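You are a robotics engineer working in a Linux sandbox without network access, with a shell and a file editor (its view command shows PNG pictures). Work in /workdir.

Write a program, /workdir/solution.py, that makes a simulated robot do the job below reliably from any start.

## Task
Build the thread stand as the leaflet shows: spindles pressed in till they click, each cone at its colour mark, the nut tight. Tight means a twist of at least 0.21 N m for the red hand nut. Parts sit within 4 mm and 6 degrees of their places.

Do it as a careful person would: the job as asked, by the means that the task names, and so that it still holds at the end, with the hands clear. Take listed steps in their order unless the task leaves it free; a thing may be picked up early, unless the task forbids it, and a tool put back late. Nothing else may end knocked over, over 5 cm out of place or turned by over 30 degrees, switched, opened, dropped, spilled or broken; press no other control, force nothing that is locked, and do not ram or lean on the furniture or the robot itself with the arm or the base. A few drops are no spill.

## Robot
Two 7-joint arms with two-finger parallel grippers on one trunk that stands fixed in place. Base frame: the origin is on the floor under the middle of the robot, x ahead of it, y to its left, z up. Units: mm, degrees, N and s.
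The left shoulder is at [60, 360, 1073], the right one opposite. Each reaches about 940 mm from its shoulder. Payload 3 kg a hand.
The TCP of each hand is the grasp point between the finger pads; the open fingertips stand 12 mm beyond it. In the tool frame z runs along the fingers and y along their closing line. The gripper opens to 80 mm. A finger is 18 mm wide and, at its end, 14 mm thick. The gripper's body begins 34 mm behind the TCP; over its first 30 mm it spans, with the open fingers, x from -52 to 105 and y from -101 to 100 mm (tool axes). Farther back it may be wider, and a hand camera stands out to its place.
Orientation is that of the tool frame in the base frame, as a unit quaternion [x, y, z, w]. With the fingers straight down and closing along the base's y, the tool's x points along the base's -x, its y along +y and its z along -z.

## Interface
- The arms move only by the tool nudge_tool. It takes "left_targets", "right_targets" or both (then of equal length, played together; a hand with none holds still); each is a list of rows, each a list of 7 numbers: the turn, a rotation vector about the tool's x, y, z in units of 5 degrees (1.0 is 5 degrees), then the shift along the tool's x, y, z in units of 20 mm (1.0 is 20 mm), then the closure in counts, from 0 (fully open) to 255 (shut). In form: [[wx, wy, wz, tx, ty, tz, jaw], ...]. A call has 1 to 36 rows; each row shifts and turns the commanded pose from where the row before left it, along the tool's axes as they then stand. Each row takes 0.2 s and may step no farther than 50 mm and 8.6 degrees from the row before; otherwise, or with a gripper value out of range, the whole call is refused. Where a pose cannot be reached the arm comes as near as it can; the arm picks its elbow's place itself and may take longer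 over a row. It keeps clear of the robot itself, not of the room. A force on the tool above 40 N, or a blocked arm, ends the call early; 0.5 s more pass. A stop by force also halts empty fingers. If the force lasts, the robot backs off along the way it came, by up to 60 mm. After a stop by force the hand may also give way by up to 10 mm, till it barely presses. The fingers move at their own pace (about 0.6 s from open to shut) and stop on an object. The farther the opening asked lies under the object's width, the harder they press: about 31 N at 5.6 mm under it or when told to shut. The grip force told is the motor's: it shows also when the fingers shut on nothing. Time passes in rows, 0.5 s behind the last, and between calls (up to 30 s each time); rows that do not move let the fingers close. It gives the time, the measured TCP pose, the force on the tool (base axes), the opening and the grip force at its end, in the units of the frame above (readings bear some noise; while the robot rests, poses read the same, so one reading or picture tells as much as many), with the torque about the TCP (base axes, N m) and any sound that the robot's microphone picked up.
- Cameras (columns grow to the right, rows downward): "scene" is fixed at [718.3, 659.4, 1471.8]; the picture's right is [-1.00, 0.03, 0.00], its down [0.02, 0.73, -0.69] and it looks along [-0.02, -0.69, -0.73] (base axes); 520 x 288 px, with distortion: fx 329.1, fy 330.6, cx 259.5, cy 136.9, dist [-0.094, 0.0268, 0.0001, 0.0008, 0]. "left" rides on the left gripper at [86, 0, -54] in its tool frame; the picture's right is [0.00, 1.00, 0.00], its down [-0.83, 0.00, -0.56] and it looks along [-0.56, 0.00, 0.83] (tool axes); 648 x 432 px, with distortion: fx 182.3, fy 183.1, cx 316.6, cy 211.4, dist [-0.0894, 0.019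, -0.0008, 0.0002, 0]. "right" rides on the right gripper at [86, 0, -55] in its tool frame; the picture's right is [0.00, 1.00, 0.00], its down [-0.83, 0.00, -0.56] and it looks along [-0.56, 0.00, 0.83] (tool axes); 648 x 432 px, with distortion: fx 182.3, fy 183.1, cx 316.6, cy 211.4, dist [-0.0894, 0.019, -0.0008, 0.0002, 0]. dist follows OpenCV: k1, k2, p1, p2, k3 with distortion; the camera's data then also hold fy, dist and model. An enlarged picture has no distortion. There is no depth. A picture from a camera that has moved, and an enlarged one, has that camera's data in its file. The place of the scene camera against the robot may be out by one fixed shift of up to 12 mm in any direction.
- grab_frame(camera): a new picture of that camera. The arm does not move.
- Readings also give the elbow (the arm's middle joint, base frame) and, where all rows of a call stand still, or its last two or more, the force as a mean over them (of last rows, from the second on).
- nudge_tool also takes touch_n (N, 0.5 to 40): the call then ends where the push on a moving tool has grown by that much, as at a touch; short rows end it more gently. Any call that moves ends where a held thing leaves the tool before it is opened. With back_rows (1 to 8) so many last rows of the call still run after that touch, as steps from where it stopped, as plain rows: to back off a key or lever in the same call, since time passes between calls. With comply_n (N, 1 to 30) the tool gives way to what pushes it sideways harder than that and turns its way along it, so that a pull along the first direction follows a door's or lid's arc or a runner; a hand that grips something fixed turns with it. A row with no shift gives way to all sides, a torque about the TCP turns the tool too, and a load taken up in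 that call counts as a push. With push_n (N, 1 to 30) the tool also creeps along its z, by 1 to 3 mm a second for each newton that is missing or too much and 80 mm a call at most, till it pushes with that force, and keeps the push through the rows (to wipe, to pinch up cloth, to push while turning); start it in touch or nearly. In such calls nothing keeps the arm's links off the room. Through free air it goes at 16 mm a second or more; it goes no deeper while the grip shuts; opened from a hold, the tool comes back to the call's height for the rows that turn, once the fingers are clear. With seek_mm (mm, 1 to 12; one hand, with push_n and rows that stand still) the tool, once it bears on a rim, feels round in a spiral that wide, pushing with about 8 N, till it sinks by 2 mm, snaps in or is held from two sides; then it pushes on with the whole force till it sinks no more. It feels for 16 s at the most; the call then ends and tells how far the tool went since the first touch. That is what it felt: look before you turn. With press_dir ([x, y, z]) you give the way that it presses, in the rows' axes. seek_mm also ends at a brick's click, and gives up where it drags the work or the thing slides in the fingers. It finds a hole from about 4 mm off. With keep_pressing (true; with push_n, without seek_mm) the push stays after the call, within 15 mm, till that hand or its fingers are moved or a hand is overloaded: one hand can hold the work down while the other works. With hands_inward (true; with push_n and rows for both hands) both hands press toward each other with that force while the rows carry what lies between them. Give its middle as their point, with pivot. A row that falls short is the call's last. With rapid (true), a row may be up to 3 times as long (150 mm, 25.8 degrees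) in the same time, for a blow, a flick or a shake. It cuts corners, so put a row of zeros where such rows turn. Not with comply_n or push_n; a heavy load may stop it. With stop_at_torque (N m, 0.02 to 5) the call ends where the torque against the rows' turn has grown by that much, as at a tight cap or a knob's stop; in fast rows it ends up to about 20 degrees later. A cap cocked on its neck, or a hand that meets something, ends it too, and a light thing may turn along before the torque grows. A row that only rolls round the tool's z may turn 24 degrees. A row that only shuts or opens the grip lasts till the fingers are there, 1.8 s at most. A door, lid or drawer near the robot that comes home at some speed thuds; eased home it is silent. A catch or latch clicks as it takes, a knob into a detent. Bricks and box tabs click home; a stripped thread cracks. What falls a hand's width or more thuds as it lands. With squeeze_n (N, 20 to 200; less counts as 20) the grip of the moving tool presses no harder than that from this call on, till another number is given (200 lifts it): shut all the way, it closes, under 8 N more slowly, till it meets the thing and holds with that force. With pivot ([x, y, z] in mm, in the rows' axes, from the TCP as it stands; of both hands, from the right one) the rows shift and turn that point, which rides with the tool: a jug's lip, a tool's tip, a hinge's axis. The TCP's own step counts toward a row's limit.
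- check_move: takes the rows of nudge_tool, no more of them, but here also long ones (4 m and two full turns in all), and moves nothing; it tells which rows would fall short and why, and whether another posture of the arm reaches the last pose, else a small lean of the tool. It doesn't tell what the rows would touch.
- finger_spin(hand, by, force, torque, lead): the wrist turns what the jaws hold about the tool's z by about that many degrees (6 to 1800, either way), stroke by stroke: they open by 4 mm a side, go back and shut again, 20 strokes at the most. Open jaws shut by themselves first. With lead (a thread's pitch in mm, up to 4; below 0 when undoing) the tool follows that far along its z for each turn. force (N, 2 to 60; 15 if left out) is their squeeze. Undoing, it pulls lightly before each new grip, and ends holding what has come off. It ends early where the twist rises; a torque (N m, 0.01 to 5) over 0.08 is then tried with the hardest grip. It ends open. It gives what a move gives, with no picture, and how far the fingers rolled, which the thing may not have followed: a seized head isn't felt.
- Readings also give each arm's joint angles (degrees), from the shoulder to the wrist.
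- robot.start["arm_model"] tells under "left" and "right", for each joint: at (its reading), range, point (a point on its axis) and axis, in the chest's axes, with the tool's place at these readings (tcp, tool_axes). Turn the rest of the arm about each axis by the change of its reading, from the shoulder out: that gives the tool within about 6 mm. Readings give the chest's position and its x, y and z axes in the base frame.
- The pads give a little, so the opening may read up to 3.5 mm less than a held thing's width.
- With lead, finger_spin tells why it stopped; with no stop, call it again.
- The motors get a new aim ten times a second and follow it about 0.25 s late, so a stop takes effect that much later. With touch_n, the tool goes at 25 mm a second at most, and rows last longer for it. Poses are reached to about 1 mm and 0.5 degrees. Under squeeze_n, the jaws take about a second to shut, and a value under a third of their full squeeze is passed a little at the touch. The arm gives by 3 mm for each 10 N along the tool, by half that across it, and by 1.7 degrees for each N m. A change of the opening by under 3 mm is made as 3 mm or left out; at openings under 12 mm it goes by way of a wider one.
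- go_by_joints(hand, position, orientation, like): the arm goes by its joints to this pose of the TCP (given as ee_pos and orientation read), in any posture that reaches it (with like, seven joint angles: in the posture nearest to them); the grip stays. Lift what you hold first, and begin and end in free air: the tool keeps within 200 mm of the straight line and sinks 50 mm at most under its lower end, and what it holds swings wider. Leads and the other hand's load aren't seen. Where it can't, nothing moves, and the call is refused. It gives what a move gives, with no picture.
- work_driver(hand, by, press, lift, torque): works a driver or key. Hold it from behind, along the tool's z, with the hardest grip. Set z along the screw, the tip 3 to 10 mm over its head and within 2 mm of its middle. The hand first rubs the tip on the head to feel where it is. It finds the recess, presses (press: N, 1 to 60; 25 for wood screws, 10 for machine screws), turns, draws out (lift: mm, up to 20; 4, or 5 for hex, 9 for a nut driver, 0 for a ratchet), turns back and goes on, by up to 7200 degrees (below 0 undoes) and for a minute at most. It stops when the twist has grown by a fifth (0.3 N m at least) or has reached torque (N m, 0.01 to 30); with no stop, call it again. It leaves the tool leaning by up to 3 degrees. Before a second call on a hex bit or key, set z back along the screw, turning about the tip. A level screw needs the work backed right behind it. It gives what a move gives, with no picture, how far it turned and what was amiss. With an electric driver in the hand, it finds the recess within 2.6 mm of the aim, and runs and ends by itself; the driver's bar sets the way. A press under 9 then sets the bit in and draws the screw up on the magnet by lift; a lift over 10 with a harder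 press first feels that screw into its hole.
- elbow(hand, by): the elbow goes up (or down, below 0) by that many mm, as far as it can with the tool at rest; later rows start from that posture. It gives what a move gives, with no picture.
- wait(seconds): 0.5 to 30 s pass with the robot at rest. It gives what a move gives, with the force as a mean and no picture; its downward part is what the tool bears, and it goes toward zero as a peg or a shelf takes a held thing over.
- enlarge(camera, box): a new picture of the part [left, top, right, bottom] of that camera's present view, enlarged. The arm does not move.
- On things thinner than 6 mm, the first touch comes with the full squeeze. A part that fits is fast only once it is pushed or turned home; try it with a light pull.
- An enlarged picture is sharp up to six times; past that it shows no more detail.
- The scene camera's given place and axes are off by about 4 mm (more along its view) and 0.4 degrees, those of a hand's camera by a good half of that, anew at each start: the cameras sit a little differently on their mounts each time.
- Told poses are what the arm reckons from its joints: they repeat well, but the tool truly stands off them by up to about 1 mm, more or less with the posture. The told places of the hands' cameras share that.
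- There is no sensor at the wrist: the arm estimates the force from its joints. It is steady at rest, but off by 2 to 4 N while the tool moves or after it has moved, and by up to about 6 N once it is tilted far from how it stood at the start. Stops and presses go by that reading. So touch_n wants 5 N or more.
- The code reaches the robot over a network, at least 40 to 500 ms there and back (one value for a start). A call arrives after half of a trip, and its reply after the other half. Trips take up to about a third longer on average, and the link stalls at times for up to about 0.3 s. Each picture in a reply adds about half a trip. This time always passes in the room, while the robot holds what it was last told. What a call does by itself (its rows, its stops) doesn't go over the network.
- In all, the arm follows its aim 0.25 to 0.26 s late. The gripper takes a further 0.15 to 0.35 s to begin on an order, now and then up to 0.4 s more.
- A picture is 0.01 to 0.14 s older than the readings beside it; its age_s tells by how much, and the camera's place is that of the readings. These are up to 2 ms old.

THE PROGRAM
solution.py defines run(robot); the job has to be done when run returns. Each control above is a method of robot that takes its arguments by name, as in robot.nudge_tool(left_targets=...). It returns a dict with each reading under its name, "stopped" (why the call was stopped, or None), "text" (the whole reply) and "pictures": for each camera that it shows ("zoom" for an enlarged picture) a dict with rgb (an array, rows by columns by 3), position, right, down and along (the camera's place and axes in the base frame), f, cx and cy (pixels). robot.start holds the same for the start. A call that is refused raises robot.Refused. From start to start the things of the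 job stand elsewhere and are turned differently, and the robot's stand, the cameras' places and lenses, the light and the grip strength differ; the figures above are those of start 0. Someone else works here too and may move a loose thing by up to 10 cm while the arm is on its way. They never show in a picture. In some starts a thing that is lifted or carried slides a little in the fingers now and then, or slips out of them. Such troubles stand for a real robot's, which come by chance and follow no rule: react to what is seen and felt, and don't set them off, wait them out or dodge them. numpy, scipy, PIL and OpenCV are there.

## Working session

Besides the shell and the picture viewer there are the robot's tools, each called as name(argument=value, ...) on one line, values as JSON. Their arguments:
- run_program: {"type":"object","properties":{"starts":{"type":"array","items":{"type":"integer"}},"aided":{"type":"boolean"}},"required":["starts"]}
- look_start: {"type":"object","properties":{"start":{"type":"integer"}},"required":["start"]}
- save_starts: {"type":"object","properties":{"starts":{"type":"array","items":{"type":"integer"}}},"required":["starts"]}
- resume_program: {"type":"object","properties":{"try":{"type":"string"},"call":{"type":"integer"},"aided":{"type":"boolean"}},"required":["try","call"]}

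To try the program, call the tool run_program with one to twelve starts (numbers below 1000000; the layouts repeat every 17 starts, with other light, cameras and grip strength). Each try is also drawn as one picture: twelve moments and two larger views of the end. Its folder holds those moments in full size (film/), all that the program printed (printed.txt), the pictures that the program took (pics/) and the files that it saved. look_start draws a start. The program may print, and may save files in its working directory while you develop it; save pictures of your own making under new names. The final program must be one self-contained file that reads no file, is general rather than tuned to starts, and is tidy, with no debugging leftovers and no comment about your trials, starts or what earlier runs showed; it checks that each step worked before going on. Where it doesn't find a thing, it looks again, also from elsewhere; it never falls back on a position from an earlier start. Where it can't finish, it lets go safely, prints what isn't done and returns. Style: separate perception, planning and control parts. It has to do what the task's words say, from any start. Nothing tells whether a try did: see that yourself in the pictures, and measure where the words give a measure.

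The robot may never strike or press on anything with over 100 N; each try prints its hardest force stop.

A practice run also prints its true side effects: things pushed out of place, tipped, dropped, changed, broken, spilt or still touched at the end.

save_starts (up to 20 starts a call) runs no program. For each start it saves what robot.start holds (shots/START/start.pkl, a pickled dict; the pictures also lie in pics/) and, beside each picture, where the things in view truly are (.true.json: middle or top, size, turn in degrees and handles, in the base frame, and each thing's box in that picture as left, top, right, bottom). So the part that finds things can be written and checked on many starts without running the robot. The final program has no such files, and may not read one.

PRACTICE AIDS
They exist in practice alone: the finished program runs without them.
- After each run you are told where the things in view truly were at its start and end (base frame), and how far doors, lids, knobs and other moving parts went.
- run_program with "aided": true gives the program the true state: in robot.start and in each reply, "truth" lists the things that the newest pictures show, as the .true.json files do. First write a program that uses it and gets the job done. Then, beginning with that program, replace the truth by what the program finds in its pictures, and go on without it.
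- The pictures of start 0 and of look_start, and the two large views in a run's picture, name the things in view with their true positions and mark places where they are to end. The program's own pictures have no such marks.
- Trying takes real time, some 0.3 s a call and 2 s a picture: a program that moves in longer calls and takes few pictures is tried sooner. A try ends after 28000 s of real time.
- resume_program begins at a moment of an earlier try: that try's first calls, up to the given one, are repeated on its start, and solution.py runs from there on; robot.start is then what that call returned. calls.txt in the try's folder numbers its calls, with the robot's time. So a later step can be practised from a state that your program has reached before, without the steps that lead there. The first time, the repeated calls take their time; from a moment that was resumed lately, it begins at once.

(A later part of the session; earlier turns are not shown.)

```bash
cd /workdir && cat src/a_head.py src/b_see.py
```

```text
"""Builds the thread stand: spindles, plates, holders, cones, mast, guide bar and hand nut.

The hands lean outward, camera on the far side, which gives them the reach for the stand.
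A hand's pose is the array (x, y, z, yaw, lean); a thing's place is the middle of its foot.
"""
import copy
import itertools
import re
from dataclasses import dataclass

import cv2
import numpy as np
from scipy.spatial.transform import Rotation

# ------------------------------------------------------------------ the kit (mm)
TABLE = 740.0
WORK_AREA = (510.0, 1010.0, -560.0, 520.0)
BASE_TOP, BOSS_TOP, SOCKET_TOP = 12.0, 32.0, 44.0
ROW_X, MARK_X = 8.0, -41.0
STATIONS = (124.0, 52.0, -52.0, -124.0)
COLOURS = ("red", "white", "blue", "yellow")
RACK_FLOOR, RACK_PITCH = 5.0, 45.0
SPINDLE_LOOSE, SPINDLE_HOME, MAST_HOME = 23.0, 16.0, 16.0
MAST_SHOULDER, MAST_TENON, BAR_SEAT = 189.0, 200.0, 190.0
THREAD_PITCH, TIGHT = 1.25, 0.21
HEIGHT = {"plate": 10.0, "holder": 34.0, "cone": 108.0, "nut": 16.0, "bar": 12.0,
          "spindle": 100.0, "mast": 213.0, "rack": 25.0,
          "fallen spindle": 10.0, "fallen holder": 32.0, "fallen cone": 54.0, "fallen mast": 16.0}
COUNT = {"spindle": 4, "plate": 4, "holder": 4, "cone": 4, "mast": 1, "bar": 1, "nut": 1}

# Things are stacks of upright rounded prisms: x, y, half length, half width, radius, top.
SHAPES = {
    "plate": [(0, 0, 0, 0, 28, 10)],
    "holder": [(0, 0, 0, 0, 15, 34)],
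    "cone": [(0, 0, 0, 0, 27, 35), (0, 0, 0, 0, 24, 70), (0, 0, 0, 0, 20.5, 98),
             (0, 0, 0, 0, 10, 108)],
    "nut": [(0, 0, 0, 0, 15, 16)],
    "bar": [(0, 0, 11, 140, 0, 13)],
    "spindle": [(0, 0, 0, 0, 5, 100)],
    "mast": [(0, 0, 8, 8, 0, MAST_SHOULDER), (0, 0, 5.5, 5.5, 0, MAST_TENON), (0, 0, 0, 0, 4, 213)],
    "rack": [(0, 0, 31, 115, 0, HEIGHT["rack"])],
    "base": [(0, 0, 55, 160, 0, BASE_TOP), (ROW_X, 0, 13.5, 13.5, 0, SOCKET_TOP),
             *((ROW_X, y, 0, 0, 12, BOSS_TOP) for y in STATIONS)],
    "leaflet": [(150 + low / 4, 0, 150 - low / 4, 220, 0, high)
                for low, high in itertools.pairwise((0, 20, 50, 90, 140, 200, 280, 400))],
    "fallen spindle": [(0, 0, 50, 5, 0, 10)],
    "fallen holder": [(0, 0, 17, 16, 0, 32)],
    "fallen cone": [(-36, 0, 18, 27, 0, 53), (0, 0, 18, 23.5, 0, 47), (36, 0, 18, 20, 0, 40)],
    "fallen mast": [(0, 0, 107, 8, 0, 16)],
}

# Parts that can fall over: the radius at the foot, and the degrees by which the side tapers.
# A fallen part's place is under its middle; its yaw and slope lead from its foot to its top.
TAPERS = {"spindle": (5.0, 0.0), "holder": (16.5, 5.2), "cone": (27.0, 5.5), "mast": (8.0, 0.0)}

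# ------------------------------------------------------------------ the hand (tool frame, mm)
CAMERA_PLACE = np.array([85.5, 0.0, -54.3])
CAMERA_AXES = np.array([[0.0, 1.0, 0.0], [-0.8269, 0.0, -0.5624], [-0.5624, 0.0, 0.8269]])
FINGERTIP_DROP, LOWEST_TCP, WRIST_TO_TCP = 14.7, 16.0, 300.0
UP = np.array([0.0, 0.0, 1.0])


@dataclass(eq=False)
class Thing:
    kind: str
    place: np.ndarray
    yaw: float = 0.0
    colour: str = ""
    slope: float = 0.0

    @property
    def name(self):
        return f"{self.colour} {self.kind}".strip()

    @property
    def part(self):
        return self.kind.split()[-1]

    def point(self, x=0.0, y=0.0, z=0.0):
        return self.place + turned((x, y, z + self.slope * x), self.yaw)


def radius_at(kind, height):
    radius, taper = TAPERS[kind]
    return radius - height * np.sin(np.radians(taper))


def heading(yaw):
    return np.array([np.cos(np.radians(yaw)), np.sin(np.radians(yaw)), 0.0])


def turned(points, yaw):
    return Rotation.from_euler("z", yaw, degrees=True).apply(points)


def bearing(vector):
    return np.degrees(np.arctan2(vector[..., 1], vector[..., 0]))


def wrap(angle, period=360.0):
    return (angle + period / 2) % period - period / 2


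def apart(a, b):
    return float(np.hypot(a[0] - b[0], a[1] - b[1]))


def around(place, reach):
    return (max(place[0] - reach, WORK_AREA[0]), min(place[0] + reach, WORK_AREA[1]),
            max(place[1] - reach, WORK_AREA[2]), min(place[1] + reach, WORK_AREA[3]))


def within(place, area):
    return area[0] < place[0] < area[1] and area[2] < place[1] < area[3]


def attitude(poses):
    yaw, lean = np.asarray(poses)[..., 3], np.asarray(poses)[..., 4]
    return Rotation.from_euler("ZYX", np.stack([yaw, -lean, 180 + 0 * yaw], -1), degrees=True)


def shifted(pose, shift):
    return pose + np.r_[shift, 0.0, 0.0]


def prisms(things, swell=0.0):
    """Rows of x, y, yaw, half length, half width, radius and top, in the base frame."""
    return np.array([(*thing.point(x, y)[:2], thing.yaw, length, width, radius + swell,
                      thing.place[2] + top)
                     for thing in things
                     for x, y, length, width, radius, top in SHAPES[thing.kind]]).reshape(-1, 7)


def underside(kind):
    """Points over the underside of a thing, from the middle of its foot."""
    def span(middle, half):
        return middle + np.linspace(-half, half, int(half / 7) + 2)

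    return np.array([point for x, y, length, width, radius, _ in SHAPES[kind]
                     for point in itertools.product(span(x, length + radius), span(y, width + radius), [0.0])])


def side_distance(points, prism):
    x, y, yaw, length, width, radius, _ = prism
    offset = points[..., :2] - (x, y)
    along, across = (np.abs(offset @ heading(yaw + turn)[:2]) for turn in (0, 90))
    return np.hypot(np.maximum(along - length, 0), np.maximum(across - width, 0)) - radius


# ================================================================== perception
def step_up(value, width=0.05):
    return 0.5 + 0.5 * np.tanh(value / (2 * width))


def near_hue(tones, a, b, spread_a, spread_b):
    return np.exp(-((tones[..., 1] - a) / spread_a) ** 2 - ((tones[..., 2] - b) / spread_b) ** 2)


# Tones are log brightness, log red/green and log green/blue, each less that of the table top.
SHADES = {
    "wood": lambda t: near_hue(t, 0.01, 0.02, 0.09, 0.16),
    "grey": lambda t: near_hue(t, -0.21, -0.34, 0.11, 0.14),
    "green": lambda t: near_hue(t, -0.41, -0.24, 0.11, 0.14),
    "red": lambda t: step_up(t[..., 1] - 0.28),
    "blue": lambda t: step_up(-0.62 - t[..., 2]),
    "yellow": lambda t: step_up(t[..., 2] - 0.28) * step_up(0.25 - t[..., 1]),
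    "white": lambda t: near_hue(t, -0.19, -0.28, 0.12, 0.16) * step_up(t[..., 0] - 0.05),
    "black": lambda t: SHADES["grey"](t) * step_up(-0.05 - t[..., 0]),
    "light": lambda t: near_hue(t, -0.19, -0.31, 0.12, 0.16) * step_up(t[..., 0] + 0.2),
    "metal": lambda t: near_hue(t, -0.19, -0.31, 0.14, 0.18) * step_up(t[..., 0] + 0.45),
    "paper": lambda t: step_up(-0.12 - t[..., 2]),
    "bright": lambda t: np.clip(t[..., 0], -1.0, 0.6),
}


class View:
    """One picture, with the means to look up points of the room in it."""

    def __init__(self, picture, origin, axes, wood=0.0):
        self.origin, self.axes = np.asarray(origin, float), axes
        self.focal = np.array([picture["f"], picture.get("fy", picture["f"])])
        self.middle = np.array([picture["cx"], picture["cy"]])
        self.dist = picture.get("dist")
        logs = np.log(cv2.GaussianBlur(picture["rgb"].astype(np.float32), (0, 0), 0.6) + 4)
        tones = np.dstack([logs.mean(2), logs[..., 0] - logs[..., 1], logs[..., 1] - logs[..., 2]])
        self.tones = (tones - wood).astype(np.float32)

    def project(self, points):
        local = (np.asarray(points, float) - self.origin) @ self.axes.T
        x, y = (local[..., i] / np.maximum(local[..., 2], 1.0) for i in (0, 1))
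        if self.dist is not None:
            k1, k2, p1, p2 = self.dist[:4]
            r2 = x * x + y * y
            k = 1 + k1 * r2 + k2 * r2 * r2
            x, y = (x * k + 2 * p1 * x * y + p2 * (r2 + 2 * x * x),
                    y * k + 2 * p2 * x * y + p1 * (r2 + 2 * y * y))
        return np.stack([x, y], -1) * self.focal + self.middle

    def sample(self, points):
        pixels = np.clip(self.project(points), -9999, 9999).astype(np.float32)
        tones = cv2.remap(self.tones, pixels.reshape(-1, pixels.shape[-2], 2), None,
                          cv2.INTER_LINEAR, borderMode=cv2.BORDER_REPLICATE)
        return tones.reshape(*pixels.shape[:-1], 3)

    def shows(self, points, slope=1.25):
        """Whether the points are in the picture, above the hand's body and not too far aside."""
        local = (np.asarray(points, float) - self.origin) @ self.axes.T
        pixels, size = self.project(points), np.array(self.tones.shape[1::-1])
        inside = ((pixels > 2) & (pixels < size - 3)).all(-1)
        return inside & (local[..., 1] < 0.72 * local[..., 2]) & (
            np.hypot(local[..., 0], local[..., 1]) < slope * local[..., 2])

    def beside_fingers(self, points):
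        """Whether the points are off the parts of the picture that the wide open fingers take up."""
        local = (points - self.origin) @ self.axes.T
        return (local[..., 1] < 0.22 * local[..., 2]) | (np.abs(local[..., 0]) < 0.33 * local[..., 2])

    def pixel_size(self, point):
        return float((point - self.origin) @ self.axes[2] / self.focal[0])


def level_grid(area, height, pitch):
    xs, ys = np.arange(area[0], area[1], pitch), np.arange(area[2], area[3], pitch)
    return np.stack(np.meshgrid(xs, ys, [height], indexing="ij"), -1)[:, :, 0]


def table_tone(view):
    points = level_grid((540, 900, view.origin[1] - 250, view.origin[1] + 250), TABLE, 5.0)
    return np.median(view.sample(points)[view.shows(points)], axis=0)


def find_mount(picture, opening):
    """The camera's true place and axes in the tool frame, from the seams of the finger pads."""
    t, points, normals = np.linspace(-5.5, 5.5, 12), [], []
    for side in (1, -1):
        points += [(8.35, side * (opening / 2 + 9.9), s + 2.5) for s in t]
        points += [(s, side * (opening / 2 + 8.42), -5.7) for s in t]
        normals += [(0, side, 0)] * 2 * len(t)
    points, normals = np.array(points), np.array(normals)
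    view, best = View(picture, np.zeros(3), CAMERA_AXES), np.zeros(4)
    for span, count, gap in ((9.0, 19, 1.0), (1.2, 7, 0.5), (0.4, 5, 0.3), (0.15, 5, 0.25)):
        shifts = np.linspace(-span, span, count)
        rolls = np.linspace(-span, span, 5) * 0.6 if span < 2 else [0.0]
        grid = best + np.array(list(itertools.product(shifts, shifts, shifts, rolls)))
        unroll = Rotation.from_rotvec(-np.radians(grid[:, 3:]) * CAMERA_AXES[2]).as_matrix()
        seen = np.einsum("gij,gnj->gni", unroll,
                         points - CAMERA_PLACE - (grid[:, :3] @ CAMERA_AXES)[:, None])
        rise = (view.sample(seen + gap * normals) - view.sample(seen - gap * normals))[..., 0]
        scores = (np.minimum(rise, 0.8) if gap > 0.4 else rise).mean(1)
        best = grid[scores.argmax()]
    if scores.max() < 0.4:
        return None
    roll = Rotation.from_rotvec(np.radians(best[3]) * CAMERA_AXES[2])
    return CAMERA_PLACE + best[:3] @ CAMERA_AXES, roll.apply(CAMERA_AXES)


# An outline is an array of rows: point, normal, and the sign of the step in brightness
# along the normal (0 where any change of tone will do).
def circle(radius, z, sign=0, x=0.0, y=0.0, count=40):
    normals = heading_fan(count)
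    return np.c_[normals * radius + (x, y, z), normals, np.full(count, sign)]


def heading_fan(count):
    angles = np.arange(count) * 2 * np.pi / count
    return np.c_[np.cos(angles), np.sin(angles), np.zeros(count)]


def rectangle(half_x, half_y, z, sign=0, x=0.0, y=0.0, count=8):
    rows = []
    for side, t in itertools.product((1, -1), np.linspace(-0.8, 0.8, count)):
        rows.append((x + side * half_x, y + t * half_y, z, side, 0, 0, sign))
        rows.append((x + t * half_x, y + side * half_y, z, 0, side, 0, sign))
    return np.array(rows)


def flanks(kind, start, end, count, radius=None):
    """Both sides of a fallen part, between two distances from its foot."""
    return np.array([(s - HEIGHT[kind] / 2, side * (radius or radius_at(kind, s)), radius_at(kind, s),
                      0, side, 0, 0) for s in np.linspace(start, end, count) for side in (1, -1)])


def rim(kind, s, start, end, count):
    """A line across a fallen part at a distance s from its foot, on both sides of its axis."""
    return np.array([(s - HEIGHT[kind] / 2, side * y, radius_at(kind, s), 1, 0, 0, 0)
                     for y in np.linspace(start, end, count) for side in (1, -1)])


def hidden(points, origin, solids):
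    """Which points have one of the prisms between them and the camera."""
    blocked, sight = np.zeros(len(points), bool), origin - points
    for prism, part in itertools.product(solids, (0.3, 0.65, 1.0)):
        climb = np.clip(part * (prism[6] - points[:, 2]) / sight[:, 2], 0, 1)
        blocked |= (climb > 0.004) & (side_distance(points + climb[:, None] * sight, prism) < 1e-9)
    return blocked


MAST_OUTLINE = np.vstack([rectangle(8.0, 8.0, MAST_SHOULDER), rectangle(5.5, 5.5, MAST_TENON),
                          circle(2.6, 213.0, count=24)])
EYELETS = np.vstack([circle(7.0, 12.0, -1, 0.0, y, 16) for y in STATIONS])
OUTLINES = {
    "plate": circle(27.7, 10.0, count=60),
    "holder": np.vstack([circle(13.4, 34.0), circle(5.6, 34.0, 1)]),
    "cone": np.vstack([circle(10.15, 108.0), circle(8.2, 108.0, 1)]),
    "nut": np.vstack([circle(14.8, 16.0), circle(7.5, 16.0), circle(4.5, 16.0, 1)]),
    "seated holder": circle(16.5, 0.0),
    "spindle": np.vstack([circle(5.0, 99.1), circle(4.02, 100.0)]),
    "spindle foot": circle(5.0, 1.0)[np.r_[-9:10]],
    "mast": MAST_OUTLINE,
    "mast foot": np.array([*((8, y, 0, 1, 0, 0, 0) for y in np.linspace(-6, 6, 12)),
                           *((8, 8 * side, z, 0, side, 0, 0) for side in (1, -1)
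                             for z in range(3, 40, 6))]),
    "bar": np.vstack([rectangle(11.0, 140.0, 12.0, count=16), rectangle(5.9, 5.9, 12.0, count=4),
                      EYELETS]),
    "base": np.vstack([rectangle(55.0, 160.0, BASE_TOP, count=20),
                       *(rectangle(6.5, 16.0, BASE_TOP, 0, MARK_X, y, 4) for y in STATIONS)]),
    "boss": np.vstack([circle(11.55, BOSS_TOP), circle(6.45, BOSS_TOP), circle(5.1, BOSS_TOP - 1.3, 1)]),
    "socket": np.vstack([rectangle(14.0, 14.0, SOCKET_TOP), rectangle(8.5, 8.5, SOCKET_TOP - 2, 1)]),
    "fallen spindle": np.vstack([flanks("spindle", 3, 97, 20), rim("spindle", 0, 0.4, 3.2, 5),
                                 rim("spindle", 100, 0.4, 3.2, 5)]),
    "fallen holder": np.vstack([flanks("holder", 3, 31, 14), rim("holder", 0, 1, 14, 7),
                                rim("holder", 34, 1, 11, 7)]),
    "fallen cone": np.vstack([flanks("cone", 6, 92, 20), flanks("cone", 100, 106, 4, 10.0),
                              rim("cone", 0, 2, 23, 6), rim("cone", 108, 1, 8, 4)]),
    "fallen mast": np.vstack([flanks("mast", 4, 185, 20), flanks("mast", 191, 198, 4, 5.5),
                              flanks("mast", 202, 211, 4, 4.0), rim("mast", 0, 0.5, 6.5, 5)]),
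< truncated lines 327-337 >
...ew, outline, place, yaw=0.0, reach=4.0, turn=0.0, rise=0.0):
    """Slides an outline over a view: within reach sideways, turn in yaw and rise in height.

    Returns the place, the yaw and how well edges of the picture bear the outline out (0 to 1).
    """
    outline = outline[view.shows(turned(outline[:, :3], yaw) + place, 2.0)]
    if len(outline) < 12:
        return np.array(place, float), yaw, 0.0
    centre = turned(outline[:, :3].mean(0), yaw) + place
    pixel, sight = view.pixel_size(centre), centre - view.origin
    moves = np.array([[1, 0, 0], [0, 1, 0], sight / sight[2]])
    spans, offset = np.array([reach, reach, rise, turn], float), np.zeros(4)
    count = int(np.clip(reach / max(0.7, pixel), 3, 12))
    counts = np.array([count, count, 3, 3])
    while True:
        step = spans / counts
        grid = offset + np.array(list(itertools.product(
            *(np.linspace(-s, s, 2 * n + 1) if s else [0.0] for s, n in zip(spans, counts)))))
        spin = Rotation.from_euler("z", yaw + grid[:, 3:], degrees=True).as_matrix()
        points = outline[:, :3] @ spin.swapaxes(1, 2) + (place + grid[:, :3] @ moves)[:, None]
        scores = edge_strength(view, points, outline[:, 3:6] @ spin.swapaxes(1, 2), outline[:, 6],
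                               max(0.8 * step[0], 1.3 * pixel)).mean(1)
        offset = grid[scores.argmax()]
        if step[0] < 0.25 * pixel:
            return place + offset[:3] @ moves, yaw + offset[3], float(scores.max())
        spans, counts = step * (1.2, 1.2, 1.5, 1.5), np.array([3, 3, 3, 3])


# A pattern is a list of rings: height, inner radius, outer radius, shade, weight.
def cone_pattern(colour):
    return [(8, 20, 24, colour, 0.25), (40, 17, 20, colour, 0.25), (70, 15, 17, colour, 0.2),
            (98, 12, 15, colour, 0.3), (108, 0, 6, colour, -0.3), (2, 31, 35, colour, -0.2),
            (98, 21, 25, colour, -0.2)]


PATTERNS = {
    "plate": [(10, 9, 25, "black", 1.0), (10, 32, 37, "grey", -0.7), (10, 32, 37, "wood", 0.2)],
    "holder": [(34, 7.5, 11.5, "light", 0.6), (34, 7.5, 11.5, "bright", 0.35),
               (34, 0, 3.5, "bright", -0.35), (34, 16, 20, "light", -0.4),
               (34, 16, 20, "black", -0.1), (0, 0, 12, "wood", -0.4), (0, 22, 30, "green", -0.5)],
    "nut": [(16, 9, 13, "red", 1.0), (16, 0, 5, "red", -0.3), (8, 21, 27, "red", -1.5),
            (8, 21, 27, "grey", -0.5), (8, 21, 27, "green", -1.0)],
    "spindle": [(100, 0, 3.2, "light", 1.1), (100, 8, 12, "grey", -1.5),
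                (100, 8, 12, "green", -1.0)],
    **{colour: cone_pattern(colour) for colour in COLOURS},
}


def spot(view, pattern, foot, area, pitch=1.5, least=0.4, spacing=20.0):
    """Places in an area where a round thing standing at height foot fits the picture, best first."""
    margin = pitch * np.ceil(40 / pitch)
    area = np.array(area) + (-margin, margin, -margin, margin)
    total, planes = 0.0, {}
    for z, inner, outer, shade, weight in pattern:
        if z not in planes:
            planes[z] = view.sample(level_grid(area, foot + z, pitch))
        steps = np.arange(-int(outer / pitch), int(outer / pitch) + 1) * pitch
        radius = np.hypot(*np.meshgrid(steps, steps))
        ring = ((radius >= inner) & (radius <= outer)).astype(np.float32)
        total = total + weight * cv2.filter2D(SHADES[shade](planes[z]), -1, ring / ring.sum())
    grid = level_grid(area, foot, pitch)
    total[~(view.shows(grid) & view.shows(grid + max(planes) * UP))] = -1
    edge = int(margin / pitch)
    total, grid = total[edge:-edge, edge:-edge], grid[edge:-edge, edge:-edge]
    found = []
    while total.max() > least and len(found) < 12:
        index = np.unravel_index(total.argmax(), total.shape)
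        found.append((grid[index], float(total[index])))
        total[np.hypot(*(grid[..., i] - grid[index][i] for i in (0, 1))) < spacing] = -1
    return found


def spot_oblong(view, shade, half_x, half_y, z, area, pitch=3.0, known=()):
    """The place, yaw and score of the oblong of a shade that fits best.

    If any things are known, they and the fingers do not count.
    """
    grid = level_grid(area, TABLE + z, pitch)
    cover = (SHADES[shade](view.sample(grid)) * view.shows(grid, 1.8)).astype(np.float32)
    if known:
        points = grid[cover > 0.05]
        cover[cover > 0.05] *= view.beside_fingers(points) & ~hidden(points, view.origin, prisms(known, 4.0))
    steps = np.arange(-int((half_y + 30) / pitch), int((half_y + 30) / pitch) + 1) * pitch
    cells = np.stack(np.meshgrid(steps, steps, indexing="ij"), -1)
    best = (None, 0.0, -1.0)
    for yaw in range(-90, 90, 3):
        outside = np.maximum(np.abs(cells @ heading(yaw)[:2]) - half_x,
                             np.abs(cells @ heading(yaw + 90)[:2]) - half_y)
        body, edge = outside < -1, (outside > 4) & (outside < 14)
        kernel = (body / body.sum() - edge / edge.sum()).astype(np.float32)
        scores = cv2.filter2D(cover, -1, kernel, borderType=cv2.BORDER_CONSTANT)
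        if scores.max() > best[2]:
            index = np.unravel_index(scores.argmax(), scores.shape)
            best = (grid[index] - z * UP, float(yaw), float(scores.max()))
    return best


LEAST_SCORE = {"plate": 0.9, "holder": 0.62, "nut": 0.42, "spindle": 0.8, **dict.fromkeys(COLOURS, 0.58)}
LEAST_QUALITY = {"plate": 0.5, "holder": 0.5, "nut": 0.6, "spindle": 0.5, "cone": 0.64, "base": 0.6}
LEAST_SIGHTING = {"seated holder": 0.55}


def extent(thing, sinks):
    """The points that a view must take in for recognising a thing."""
    points = turned(OUTLINES[thing.kind][:, :3], thing.yaw) + thing.place
    return np.vstack([points - sink * UP for sink in (0, *sinks)])


def thread_colour(view, place):
    """The shade round the tip of a cone; white, which shadows tint, is what is left over."""
    tones = view.sample(circle(14.0, 98.0)[:, :3] + place)
    return next((shade for shade in ("red", "blue", "yellow", "green", "wood")
                 if SHADES[shade](tones).mean() > 0.4), "white")


def recognise(view, thing, reach, sinks=(), behind=(), turn=3.0):
    """The thing as the view shows it within reach of its place, or None.

    It may also stand lower by about one of the sinks, if that fits clearly better.
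    Edges that lie behind the given things are left out.
    """
    outline, turn = OUTLINES[thing.kind], turn * (thing.kind in ("bar", "mast"))
    solids = np.vstack([prisms(behind, swell=2.5), prisms([thing] * (thing.kind == "mast"))])
    outline = outline[~hidden(thing.place + turned(outline[:, :3], thing.yaw), view.origin, solids)]
    level = fit_outline(view, outline, thing.place, thing.yaw, reach, turn)
    fits = [fit_outline(view, outline, thing.place - sink * UP, thing.yaw, reach, turn, 7.0)
            for sink in sinks]
    fits = [fit for fit in fits if abs(fit[0][2] - thing.place[2]) > 2 and fit[2] > level[2] + 0.04]
    place, yaw, quality = max([level, *fits], key=lambda fit: fit[2])
    if quality < LEAST_SIGHTING.get(thing.kind, 0.45) or thing.colour not in ("", thread_colour(view, place)):
        return None
    return Thing(thing.kind, place, yaw, thing.colour)


def spot_fallen(view, kind, colour, area, known):
    """The likeliest place in an area for a part that lies on its side, or None."""
    radius = radius_at(kind, HEIGHT[kind] / 2)
    lookalikes = [thing for thing in known if thing.kind not in ("base", "rack", "plate", "bar", "nut")]
    place, yaw, score = spot_oblong(view, fallen_shade(kind, colour), radius, 0.47 * HEIGHT[kind],
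                                    radius, area, 2.0, lookalikes)
    return Thing(f"fallen {kind}", place, wrap(yaw + 90, 180), colour) if score > 0.35 else None


def fallen_shade(kind, colour):
    return "paper" if colour == "white" else colour or "metal"


def recognise_fallen(view, guess):
    """A fallen part as a close-up from straight above shows it, or None."""
    turns = {"holder": range(0, 360, 15), "spindle": [0]}.get(guess.part, [0, 180])
    place, yaw, quality = max((fit_outline(view, OUTLINES[guess.kind], guess.place, guess.yaw + turn, 9.0, 6.0)
                               for turn in turns), key=lambda fit: fit[2])
    thing = Thing(guess.kind, place, wrap(yaw), guess.colour)
    ridge = [thing.point(along * HEIGHT[thing.part], 0.0, HEIGHT[thing.kind] * 0.8)
             for along in np.linspace(-0.35, 0.35, 15)]
    match = SHADES[fallen_shade(thing.part, thing.colour)](view.sample(ridge)).mean()
    return thing if quality > 0.45 and match > 0.5 else None


def find_round(view, kind, area, foot):
    """The upright parts of a kind in an area, each with a score."""
    found = []
    for colour in COLOURS if kind == "cone" else ("",):
        name = colour or kind
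        for place, score in spot(view, PATTERNS[name], foot, area, least=LEAST_SCORE[name]):
            place, _, quality = fit_outline(view, OUTLINES[kind], place)
            if quality >= LEAST_QUALITY[kind]:
                found.append((Thing(kind, place, 0.0, colour), score + quality))
    return found


def find_bar(view):
    """The bar, as a dark strip that shows at least three of its eyelets."""
    place, yaw, _ = spot_oblong(view, "black", 11.0, 140.0, HEIGHT["bar"], WORK_AREA)
    sides = OUTLINES["bar"][np.abs(OUTLINES["bar"][:, 0]) == 11]
    place, yaw, _ = fit_outline(view, sides, place, yaw, 5.0, 3.0)
    places = place + np.outer(np.arange(-150, 151, 1.5), heading(yaw + 90))
    rims = turned(EYELETS[:, :3], yaw) + places[:, None]
    strength = edge_strength(view, rims, turned(EYELETS[:, 3:6], yaw), EYELETS[:, 6], 2.0)
    support = np.sort((strength * view.shows(rims, 1.8)).reshape(len(places), 4, -1).mean(2))[:, 1]
    if support.max() < 0.55:
        return []
    place, yaw, quality = fit_outline(view, OUTLINES["bar"], places[support.argmax()], yaw, 3.0, 2.0)
    return [(Thing("bar", place, yaw), quality)]


def find_base(view):
    """The base, turned so that its marks lie at MARK_X, and the station of each colour."""
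    place, yaw, _ = spot_oblong(view, "green", 55.0, 160.0, BASE_TOP, WORK_AREA)
    place, yaw, quality = max((fit_outline(view, OUTLINES["base"], place, yaw + turn, 5.0, 3.0)
                               for turn in (0, 180)), key=lambda fit: fit[2])
    base = Thing("base", place, wrap(yaw))
    tones = view.sample([[base.point(MARK_X, station + y, BASE_TOP) for y in (-8, 0, 8)]
                         for station in STATIONS])
    match = {colour: SHADES[colour](tones).mean(1) for colour in COLOURS}
    order = max(itertools.permutations(COLOURS),
                key=lambda order: sum(match[colour][i] for i, colour in enumerate(order)))
    if quality < LEAST_QUALITY["base"] or sum(match[c][i] for i, c in enumerate(order)) < 2.4:
        return None
    return base, dict(zip(order, STATIONS))


def find_leaflet(view):
    """The leaflet, by its foot: a long line with the table before it and paper behind."""
    leaflet, least = None, 0.6
    for yaw in range(-24, 25, 2):
        grid = level_grid((-130, 130, -450, 450), TABLE, 4.0) @ turned(np.eye(3), yaw) + (970, 0, 0)
        paper = SHADES["paper"](view.sample(grid))
        scores = cv2.blur((paper[3:] - paper[:-3]) * view.shows(grid[3:], 2.2), (105, 1))
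        if scores.max() > least:
            row, column = np.unravel_index(scores.argmax(), scores.shape)
            leaflet, least = Thing("leaflet", grid[row + 1, column], yaw), scores.max()
    return leaflet


def find_rack(view, spindles):
    """The rack and the parts in it, from a full row of spindles."""
    for first, last in itertools.combinations(spindles, 2):
        pitch = (last.place - first.place) / 3
        row = [[other for other in spindles if apart(other.place, first.place + i * pitch) < 5]
               for i in range(4)]
        if all(row) and abs(np.linalg.norm(pitch) - RACK_PITCH) < 3:
            yaw = wrap(bearing(pitch) + 90, 180)
            ends = (first.place - pitch, last.place + pitch)
            end = max(ends, key=lambda end: fit_outline(view, MAST_OUTLINE, end, yaw)[2])
            middle = min(row[1][0].place, row[2][0].place, key=lambda place: apart(place, end))
            return (Thing("rack", middle - RACK_FLOOR * UP, yaw),
                    [Thing("mast", end, yaw), *(near[0] for near in row)])
    return None


def find_parts(view, area, fitted):
    """The loose parts in an area, surest first, less those that are only fitted ones seen askew."""
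    def top(thing):
        return view.project(thing.point(z=HEIGHT[thing.kind]))

    kinds = [kind for kind in COUNT if sum(thing.kind == kind for thing in fitted) < COUNT[kind]]
    found = find_bar(view) if "bar" in kinds else []
    for kind in ("spindle", "plate", "holder", "cone", "nut"):
        if kind in kinds:
            found += find_round(view, kind, area, TABLE + RACK_FLOOR * (kind == "spindle"))
    return [thing for thing, _ in sorted(found, key=lambda pair: -pair[1])
            if not any(other.kind == thing.kind and np.linalg.norm(top(other) - top(thing))
                       * view.pixel_size(other.place) < 20 for other in fitted)]


class Camera:
    """A hand's camera. Its pose on the hand is calibrated from the fingers and from parallax."""

    def __init__(self, robot, side):
        self.robot, self.side, self.wood = robot, side, 0.0
        self.place, self.axes = CAMERA_PLACE, CAMERA_AXES
        self.frame = View(robot.start["pictures"][side], CAMERA_PLACE, CAMERA_AXES)

    def view(self, picture, tcp, tool=None):
        if tool is None:
            tool = np.array([picture[axis] for axis in ("right", "down", "along")]).T @ CAMERA_AXES
        return View(picture, tcp + tool @ self.place, self.axes @ tool.T, self.wood)

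    def wide(self, tcp):
        return self.view(self.robot.grab_frame(camera=self.side)["pictures"][self.side], tcp)

    def enlarged(self, box):
        box = [float(edge) for edge in box]
        return self.robot.enlarge(camera=self.side, box=box)["pictures"]["zoom"]

    def close_up(self, points, tcp, tool=None):
        """An enlarged view that takes in these points of the tool frame."""
        pixels, size = self.frame.project(points), np.array(self.frame.tones.shape[1::-1])
        half = np.clip(((np.ptp(pixels, axis=0) / 2 + 16) / (3, 2)).max(), 18, 108) * np.array([3, 2])
        middle = np.clip((pixels.min(0) + pixels.max(0)) / 2, half, size - half)
        return self.view(self.enlarged([*(middle - half), *(middle + half)]), tcp, tool)

    def calibrate_on_fingers(self, opening):
        mount = find_mount(self.enlarged([205, 215, 429, 364]), opening)
        if mount:
            self.place, self.axes = mount
        return bool(mount)

    def calibrate_on_parallax(self, tool, climb, drift):
        """Corrects the tilt, given how far a fixed thing seemed to drift as the hand climbed."""
        turn = Rotation.from_rotvec(tool.inv().apply(np.cross(UP, drift) / climb))
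        self.place, self.axes = turn.apply(self.place), turn.apply(self.axes)
```

run_program(starts=[3,7,9,12,15,16], aided=true)

```text
start 3: the program ran to its end; ended at 1050 s after 424 calls; force stops 4, the hardest at 40 N; side effects: none; picture: runs/024_start3/film.png
truly, at the start (base frame, mm): stand base middle [822.0, -3.0, 762.0], turned -96.0 degrees; black cone plate middle [579.0, -196.0, 745.0], turned -99.0 degrees; cone holder middle [711.0, 118.0, 757.0], turned -76.0 degrees; red thread cone middle [732.0, 315.0, 794.0], turned -83.0 degrees; black cone plate middle [645.0, -307.0, 745.0], turned -101.0 degrees; cone holder middle [676.0, 25.0, 757.0], turned -72.0 degrees; white thread cone middle [881.0, 246.0, 794.0], turned -69.0 degrees; black cone plate middle [750.0, -220.0, 745.0], turned -86.0 degrees; cone holder middle [681.0, -33.0, 757.0], turned -97.0 degrees; blue thread cone middle [881.0, 342.0, 794.0], turned -67.0 degrees; black cone plate middle [727.0, -315.0, 745.0], turned -94.0 degrees; cone holder middle [713.0, -130.0, 757.0], turned -91.0 degrees; yellow thread cone middle [779.0, 224.0, 794.0], turned -114.0 degrees; square mast middle [834.0, -248.0, 851.0], turned -91.0 degrees; thread guide bar middle [608.0, 19.0, 746.0], turned -84.0 degrees; spindle middle [833.0, -293.0, 795.0], turned -91.0 degrees
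truly, at the end (base frame, mm): stand base middle [822.0, -3.0, 762.0], turned -96.0 degrees; black cone plate middle [579.0, -196.0, 745.0], turned -99.0 degrees; red thread cone middle [732.0, 315.0, 794.0], turned -83.0 degrees; black cone plate middle [645.0, -307.0, 745.0], turned -101.0 degrees; cone holder middle [676.0, 25.0, 757.0], turned -72.0 degrees; white thread cone middle [881.0, 246.0, 794.0], turned -69.0 degrees; black cone plate middle [818.0, -128.0, 777.0], turned -37.0 degrees; cone holder middle [681.0, -33.0, 757.0], turned -97.0 degrees; blue thread cone middle [881.0, 342.0, 794.0], turned -67.0 degrees; black cone plate middle [727.0, -315.0, 745.0], turned -94.0 degrees; cone holder middle [573.0, -395.0, 757.0], turned -36.0 degrees; yellow thread cone middle [820.0, -128.0, 836.0], turned -118.0 degrees; square mast middle [848.0, -92.0, 764.0], turned 175.0 degrees; thread guide bar middle [608.0, 19.0, 746.0], turned -84.0 degrees; spindle middle [833.0, -293.0, 795.0], turned -91.0 degrees; spindle middle [832.0, -338.0, 795.0], turned -91.0 degrees
LOST no mast is to be had

start 7: the program ran to its end; ended at 786 s after 330 calls; force stops 1, the hardest at 40 N; side effects: none; picture: runs/024_start7/film.png
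truly, at the start (base frame, mm): stand base middle [770.0, 7.0, 762.0], turned -93.0 degrees; black cone plate middle [648.0, -182.0, 745.0], turned -124.0 degrees; cone holder middle [644.0, 85.0, 757.0], turned -82.0 degrees; red thread cone middle [728.0, 332.0, 794.0], turned -107.0 degrees; black cone plate middle [591.0, -278.0, 745.0], turned -75.0 degrees; cone holder middle [640.0, 16.0, 757.0], turned -80.0 degrees; white thread cone middle [892.0, 150.0, 794.0], turned -98.0 degrees; black cone plate middle [730.0, -210.0, 745.0], turned -90.0 degrees; cone holder middle [621.0, -39.0, 757.0], turned -86.0 degrees; blue thread cone middle [814.0, 313.0, 794.0], turned -62.0 degrees; black cone plate middle [708.0, -302.0, 745.0], turned -74.0 degrees; cone holder middle [670.0, -102.0, 757.0], turned -88.0 degrees; yellow thread cone middle [789.0, 223.0, 794.0], turned -85.0 degrees; square mast middle [808.0, -246.0, 851.0], turned -83.0 degrees; thread guide bar middle [569.0, -57.0, 746.0], turned -86.0 degrees; spindle middle [813.0, -290.0, 795.0], turned -83.0 degrees
truly, at the end (base frame, mm): stand base middle [770.0, 7.0, 762.0], turned -93.0 degrees; black cone plate middle [648.0, -182.0, 745.0], turned -124.0 degrees; red thread cone middle [728.0, 332.0, 794.0], turned -107.0 degrees; black cone plate middle [773.0, -118.0, 777.0], turned -57.0 degrees; cone holder middle [630.0, -76.0, 757.0], turned 36.0 degrees; white thread cone middle [892.0, 150.0, 794.0], turned -98.0 degrees; black cone plate middle [730.0, -210.0, 745.0], turned -90.0 degrees; cone holder middle [621.0, -38.0, 757.0], turned -86.0 degrees; blue thread cone middle [814.0, 313.0, 794.0], turned -62.0 degrees; black cone plate middle [708.0, -302.0, 745.0], turned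 -74.0 degrees; cone holder middle [662.0, -125.0, 757.0], turned -80.0 degrees; yellow thread cone middle [774.0, -119.0, 836.0], turned -37.0 degrees; square mast middle [778.0, 6.0, 862.0], turned -3.0 degrees; thread guide bar middle [569.0, -57.0, 746.0], turned -86.0 degrees; spindle middle [813.0, -290.0, 795.0], turned -83.0 degrees; spindle middle [818.0, -335.0, 795.0], turned -83.0 degrees

start 9: the program ran to its end; ended at 633 s after 253 calls; force stops 0; side effects: none; picture: runs/024_start9/film.png
truly, at the start (base frame, mm): stand base middle [797.0, 15.0, 762.0], turned -80.0 degrees; black cone plate middle [622.0, -194.0, 745.0], turned -68.0 degrees; cone holder middle [674.0, 85.0, 757.0], turned -87.0 degrees; red thread cone middle [682.0, 366.0, 794.0], turned -81.0 degrees; black cone plate middle [636.0, -345.0, 745.0], turned -72.0 degrees; cone holder middle [670.0, 18.0, 757.0], turned -83.0 degrees; white thread cone middle [813.0, 234.0, 794.0], turned -99.0 degrees; black cone plate middle [703.0, -218.0, 745.0], turned -87.0 degrees; cone holder middle [673.0, -40.0, 757.0], turned -106.0 degrees; blue thread cone middle [758.0, 347.0, 794.0], turned -96.0 degrees; black cone plate middle [718.0, -298.0, 745.0], turned -88.0 degrees; cone holder middle [668.0, -116.0, 757.0], turned -91.0 degrees; yellow thread cone middle [681.0, 233.0, 794.0], turned -98.0 degrees; square mast middle [848.0, -266.0, 851.0], turned -103.0 degrees; thread guide bar middle [601.0, 26.0, 746.0], turned -82.0 degrees; spindle middle [838.0, -310.0, 795.0], turned -103.0 degrees
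truly, at the end (base frame, mm): stand base middle [797.0, 15.0, 762.0], turned -80.0 degrees; black cone plate middle [622.0, -194.0, 745.0], turned -68.0 degrees; cone holder middle [632.0, 175.0, 757.0], turned -88.0 degrees; red thread cone middle [682.0, 366.0, 794.0], turned -81.0 degrees; black cone plate middle [636.0, -345.0, 745.0], turned -72.0 degrees; cone holder middle [670.0, 18.0, 757.0], turned -83.0 degrees; white thread cone middle [813.0, 234.0, 794.0], turned -99.0 degrees; black cone plate middle [703.0, -218.0, 745.0], turned -87.0 degrees; cone holder middle [673.0, -40.0, 757.0], turned -106.0 degrees; blue thread cone middle [758.0, 347.0, 794.0], turned -96.0 degrees; black cone plate middle [827.0, -106.0, 777.0], turned -24.0 degrees; yellow thread cone middle [828.0, -106.0, 836.0], turned -125.0 degrees; square mast middle [805.0, 16.0, 862.0], turned -170.0 degrees; thread guide bar middle [601.0, 26.0, 746.0], turned -82.0 degrees; spindle middle [834.0, -310.0, 795.0], turned -92.0 degrees; spindle middle [824.0, -357.0, 795.0], turned -116.0 degrees

start 12: the program ran to its end; ended at 653 s after 288 calls; force stops 0; side effects: none; picture: runs/024_start12/film.png
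truly, at the start (base frame, mm): stand base middle [777.0, 8.0, 762.0], turned -93.0 degrees; black cone plate middle [562.0, -176.0, 745.0], turned -93.0 degrees; cone holder middle [662.0, 145.0, 757.0], turned -88.0 degrees; red thread cone middle [646.0, 344.0, 794.0], turned -73.0 degrees; black cone plate middle [583.0, -281.0, 745.0], turned -71.0 degrees; cone holder middle [662.0, 77.0, 757.0], turned -106.0 degrees; white thread cone middle [805.0, 225.0, 794.0], turned -81.0 degrees; black cone plate middle [642.0, -177.0, 745.0], turned -88.0 degrees; cone holder middle [638.0, -36.0, 757.0], turned -71.0 degrees; blue thread cone middle [807.0, 319.0, 794.0], turned -93.0 degrees; black cone plate middle [720.0, -335.0, 745.0], turned -76.0 degrees; cone holder middle [742.0, -192.0, 757.0], turned -74.0 degrees; yellow thread cone middle [689.0, 258.0, 794.0], turned -90.0 degrees; square mast middle [851.0, -211.0, 851.0], turned -95.0 degrees; thread guide bar middle [556.0, 35.0, 746.0], turned -90.0 degrees; spindle middle [847.0, -256.0, 795.0], turned -95.0 degrees
truly, at the end (base frame, mm): stand base middle [777.0, 8.0, 762.0], turned -93.0 degrees; black cone plate middle [562.0, -176.0, 745.0], turned -93.0 degrees; cone holder middle [572.0, -289.0, 757.0], turned -91.0 degrees; red thread cone middle [646.0, 344.0, 794.0], turned -73.0 degrees; black cone plate middle [780.0, -117.0, 777.0], turned -49.0 degrees; white thread cone middle [805.0, 225.0, 794.0], turned -81.0 degrees; black cone plate middle [642.0, -177.0, 745.0], turned -88.0 degrees; cone holder middle [614.0, -62.0, 757.0], turned -102.0 degrees; blue thread cone middle [807.0, 319.0, 794.0], turned -93.0 degrees; black cone plate middle [720.0, -335.0, 745.0], turned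 -76.0 degrees; cone holder middle [742.0, -192.0, 757.0], turned -74.0 degrees; yellow thread cone middle [781.0, -117.0, 836.0], turned 90.0 degrees; square mast middle [823.0, -76.0, 764.0], turned -87.0 degrees; thread guide bar middle [556.0, 35.0, 746.0], turned -90.0 degrees; spindle middle [847.0, -256.0, 795.0], turned -95.0 degrees; spindle middle [843.0, -301.0, 795.0], turned -95.0 degrees
LOST no mast is to be had

start 15: the program ran to its end; ended at 1325 s after 580 calls; force stops 1, the hardest at 40 N; side effects: ts block tipped; ts holder3 on the floor; ts mast on the floor; picture: runs/024_start15/film.png
truly, at the start (base frame, mm): stand base middle [761.0, 22.0, 762.0], turned -92.0 degrees; black cone plate middle [577.0, -202.0, 745.0], turned -106.0 degrees; cone holder middle [661.0, 128.0, 757.0], turned -100.0 degrees; red thread cone middle [617.0, 332.0, 794.0], turned -68.0 degrees; black cone plate middle [633.0, -306.0, 745.0], turned -115.0 degrees; cone holder middle [662.0, 54.0, 757.0], turned -91.0 degrees; white thread cone middle [796.0, 241.0, 794.0], turned -89.0 degrees; black cone plate middle [698.0, -217.0, 745.0], turned -111.0 degrees; cone holder middle [664.0, -50.0, 757.0], turned -112.0 degrees; blue thread cone middle [781.0, 327.0, 794.0], turned -125.0 degrees; black cone plate middle [738.0, -315.0, 745.0], turned -90.0 degrees; cone holder middle [650.0, -123.0, 757.0], turned -71.0 degrees; yellow thread cone middle [698.0, 227.0, 794.0], turned -88.0 degrees; square mast middle [850.0, -242.0, 851.0], turned -100.0 degrees; thread guide bar middle [562.0, 65.0, 746.0], turned -96.0 degrees; spindle middle [842.0, -286.0, 795.0], turned -100.0 degrees
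truly, at the end (base frame, mm): stand base middle [761.0, 22.0, 762.0], turned -92.0 degrees; black cone plate middle [577.0, -202.0, 745.0], turned -106.0 degrees; cone holder middle [661.0, 128.0, 757.0], turned -100.0 degrees; red thread cone middle [617.0, 332.0, 794.0], turned -68.0 degrees; black cone plate middle [581.0, -279.0, 745.0], turned -110.0 degrees; white thread cone middle [796.0, 242.0, 794.0], turned -88.0 degrees; black cone plate middle [766.0, -102.0, 777.0], turned -107.0 degrees; cone holder middle [664.0, -50.0, 757.0], turned -112.0 degrees; blue thread cone middle [781.0, 327.0, 794.0], turned -125.0 degrees; black cone plate middle [633.0, -300.0, 745.0], turned -149.0 degrees; cone holder middle [-135.0, 322.0, 14.0], turned 41.0 degrees; yellow thread cone middle [764.0, -102.0, 836.0], turned -96.0 degrees; square mast middle [302.0, -748.0, 8.0], turned 156.0 degrees; thread guide bar middle [569.0, 64.0, 746.0], turned -98.0 degrees; spindle middle [631.0, -354.0, 758.0], turned -64.0 degrees; spindle middle [633.0, -453.0, 745.0], turned -18.0 degrees
LOST the fingers did not close on the mast

start 16: the program ran to its end; ended at 740 s after 334 calls; force stops 1, the hardest at 40 N; side effects: ts holder3 on the floor; ts yellow on the floor; picture: runs/024_start16/film.png
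truly, at the start (base frame, mm): stand base middle [760.0, 21.0, 762.0], turned -92.0 degrees; black cone plate middle [641.0, -209.0, 745.0], turned -80.0 degrees; cone holder middle [602.0, -2.0, 757.0], turned -74.0 degrees; red thread cone middle [686.0, 323.0, 794.0], turned -97.0 degrees; black cone plate middle [575.0, -311.0, 745.0], turned -107.0 degrees; cone holder middle [642.0, 92.0, 757.0], turned -92.0 degrees; white thread cone middle [794.0, 256.0, 794.0], turned -97.0 degrees; black cone plate middle [736.0, -201.0, 745.0], turned -90.0 degrees; cone holder middle [657.0, -16.0, 757.0], turned -87.0 degrees; blue thread cone middle [816.0, 363.0, 794.0], turned -101.0 degrees; black cone plate middle [728.0, -300.0, 745.0], turned -82.0 degrees; cone holder middle [618.0, -93.0, 757.0], turned -66.0 degrees; yellow thread cone middle [721.0, 237.0, 794.0], turned -92.0 degrees; square mast middle [842.0, -226.0, 851.0], turned -84.0 degrees; thread guide bar middle [551.0, -28.0, 746.0], turned -90.0 degrees; spindle middle [847.0, -270.0, 795.0], turned -84.0 degrees
truly, at the end (base frame, mm): stand base middle [760.0, 21.0, 762.0], turned -92.0 degrees; black cone plate middle [763.0, -104.0, 777.0], turned -59.0 degrees; cone holder middle [602.0, -2.0, 757.0], turned -74.0 degrees; red thread cone middle [686.0, 323.0, 794.0], turned -97.0 degrees; black cone plate middle [575.0, -310.0, 745.0], turned -107.0 degrees; cone holder middle [763.0, -103.0, 799.0], turned -81.0 degrees; white thread cone middle [794.0, 256.0, 794.0], turned -96.0 degrees; black cone plate middle [736.0, -201.0, 745.0], turned -90.0 degrees; cone holder middle [657.0, -16.0, 757.0], turned -87.0 degrees; blue thread cone middle [816.0, 363.0, 794.0], turned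 -101.0 degrees; black cone plate middle [728.0, -300.0, 745.0], turned -82.0 degrees; cone holder middle [-113.0, -378.0, 14.0], turned 6.0 degrees; square mast middle [768.0, 20.0, 862.0], turned 178.0 degrees; thread guide bar middle [551.0, -28.0, 746.0], turned -90.0 degrees; spindle middle [847.0, -270.0, 795.0], turned -84.0 degrees; spindle middle [852.0, -315.0, 795.0], turned -84.0 degrees
```

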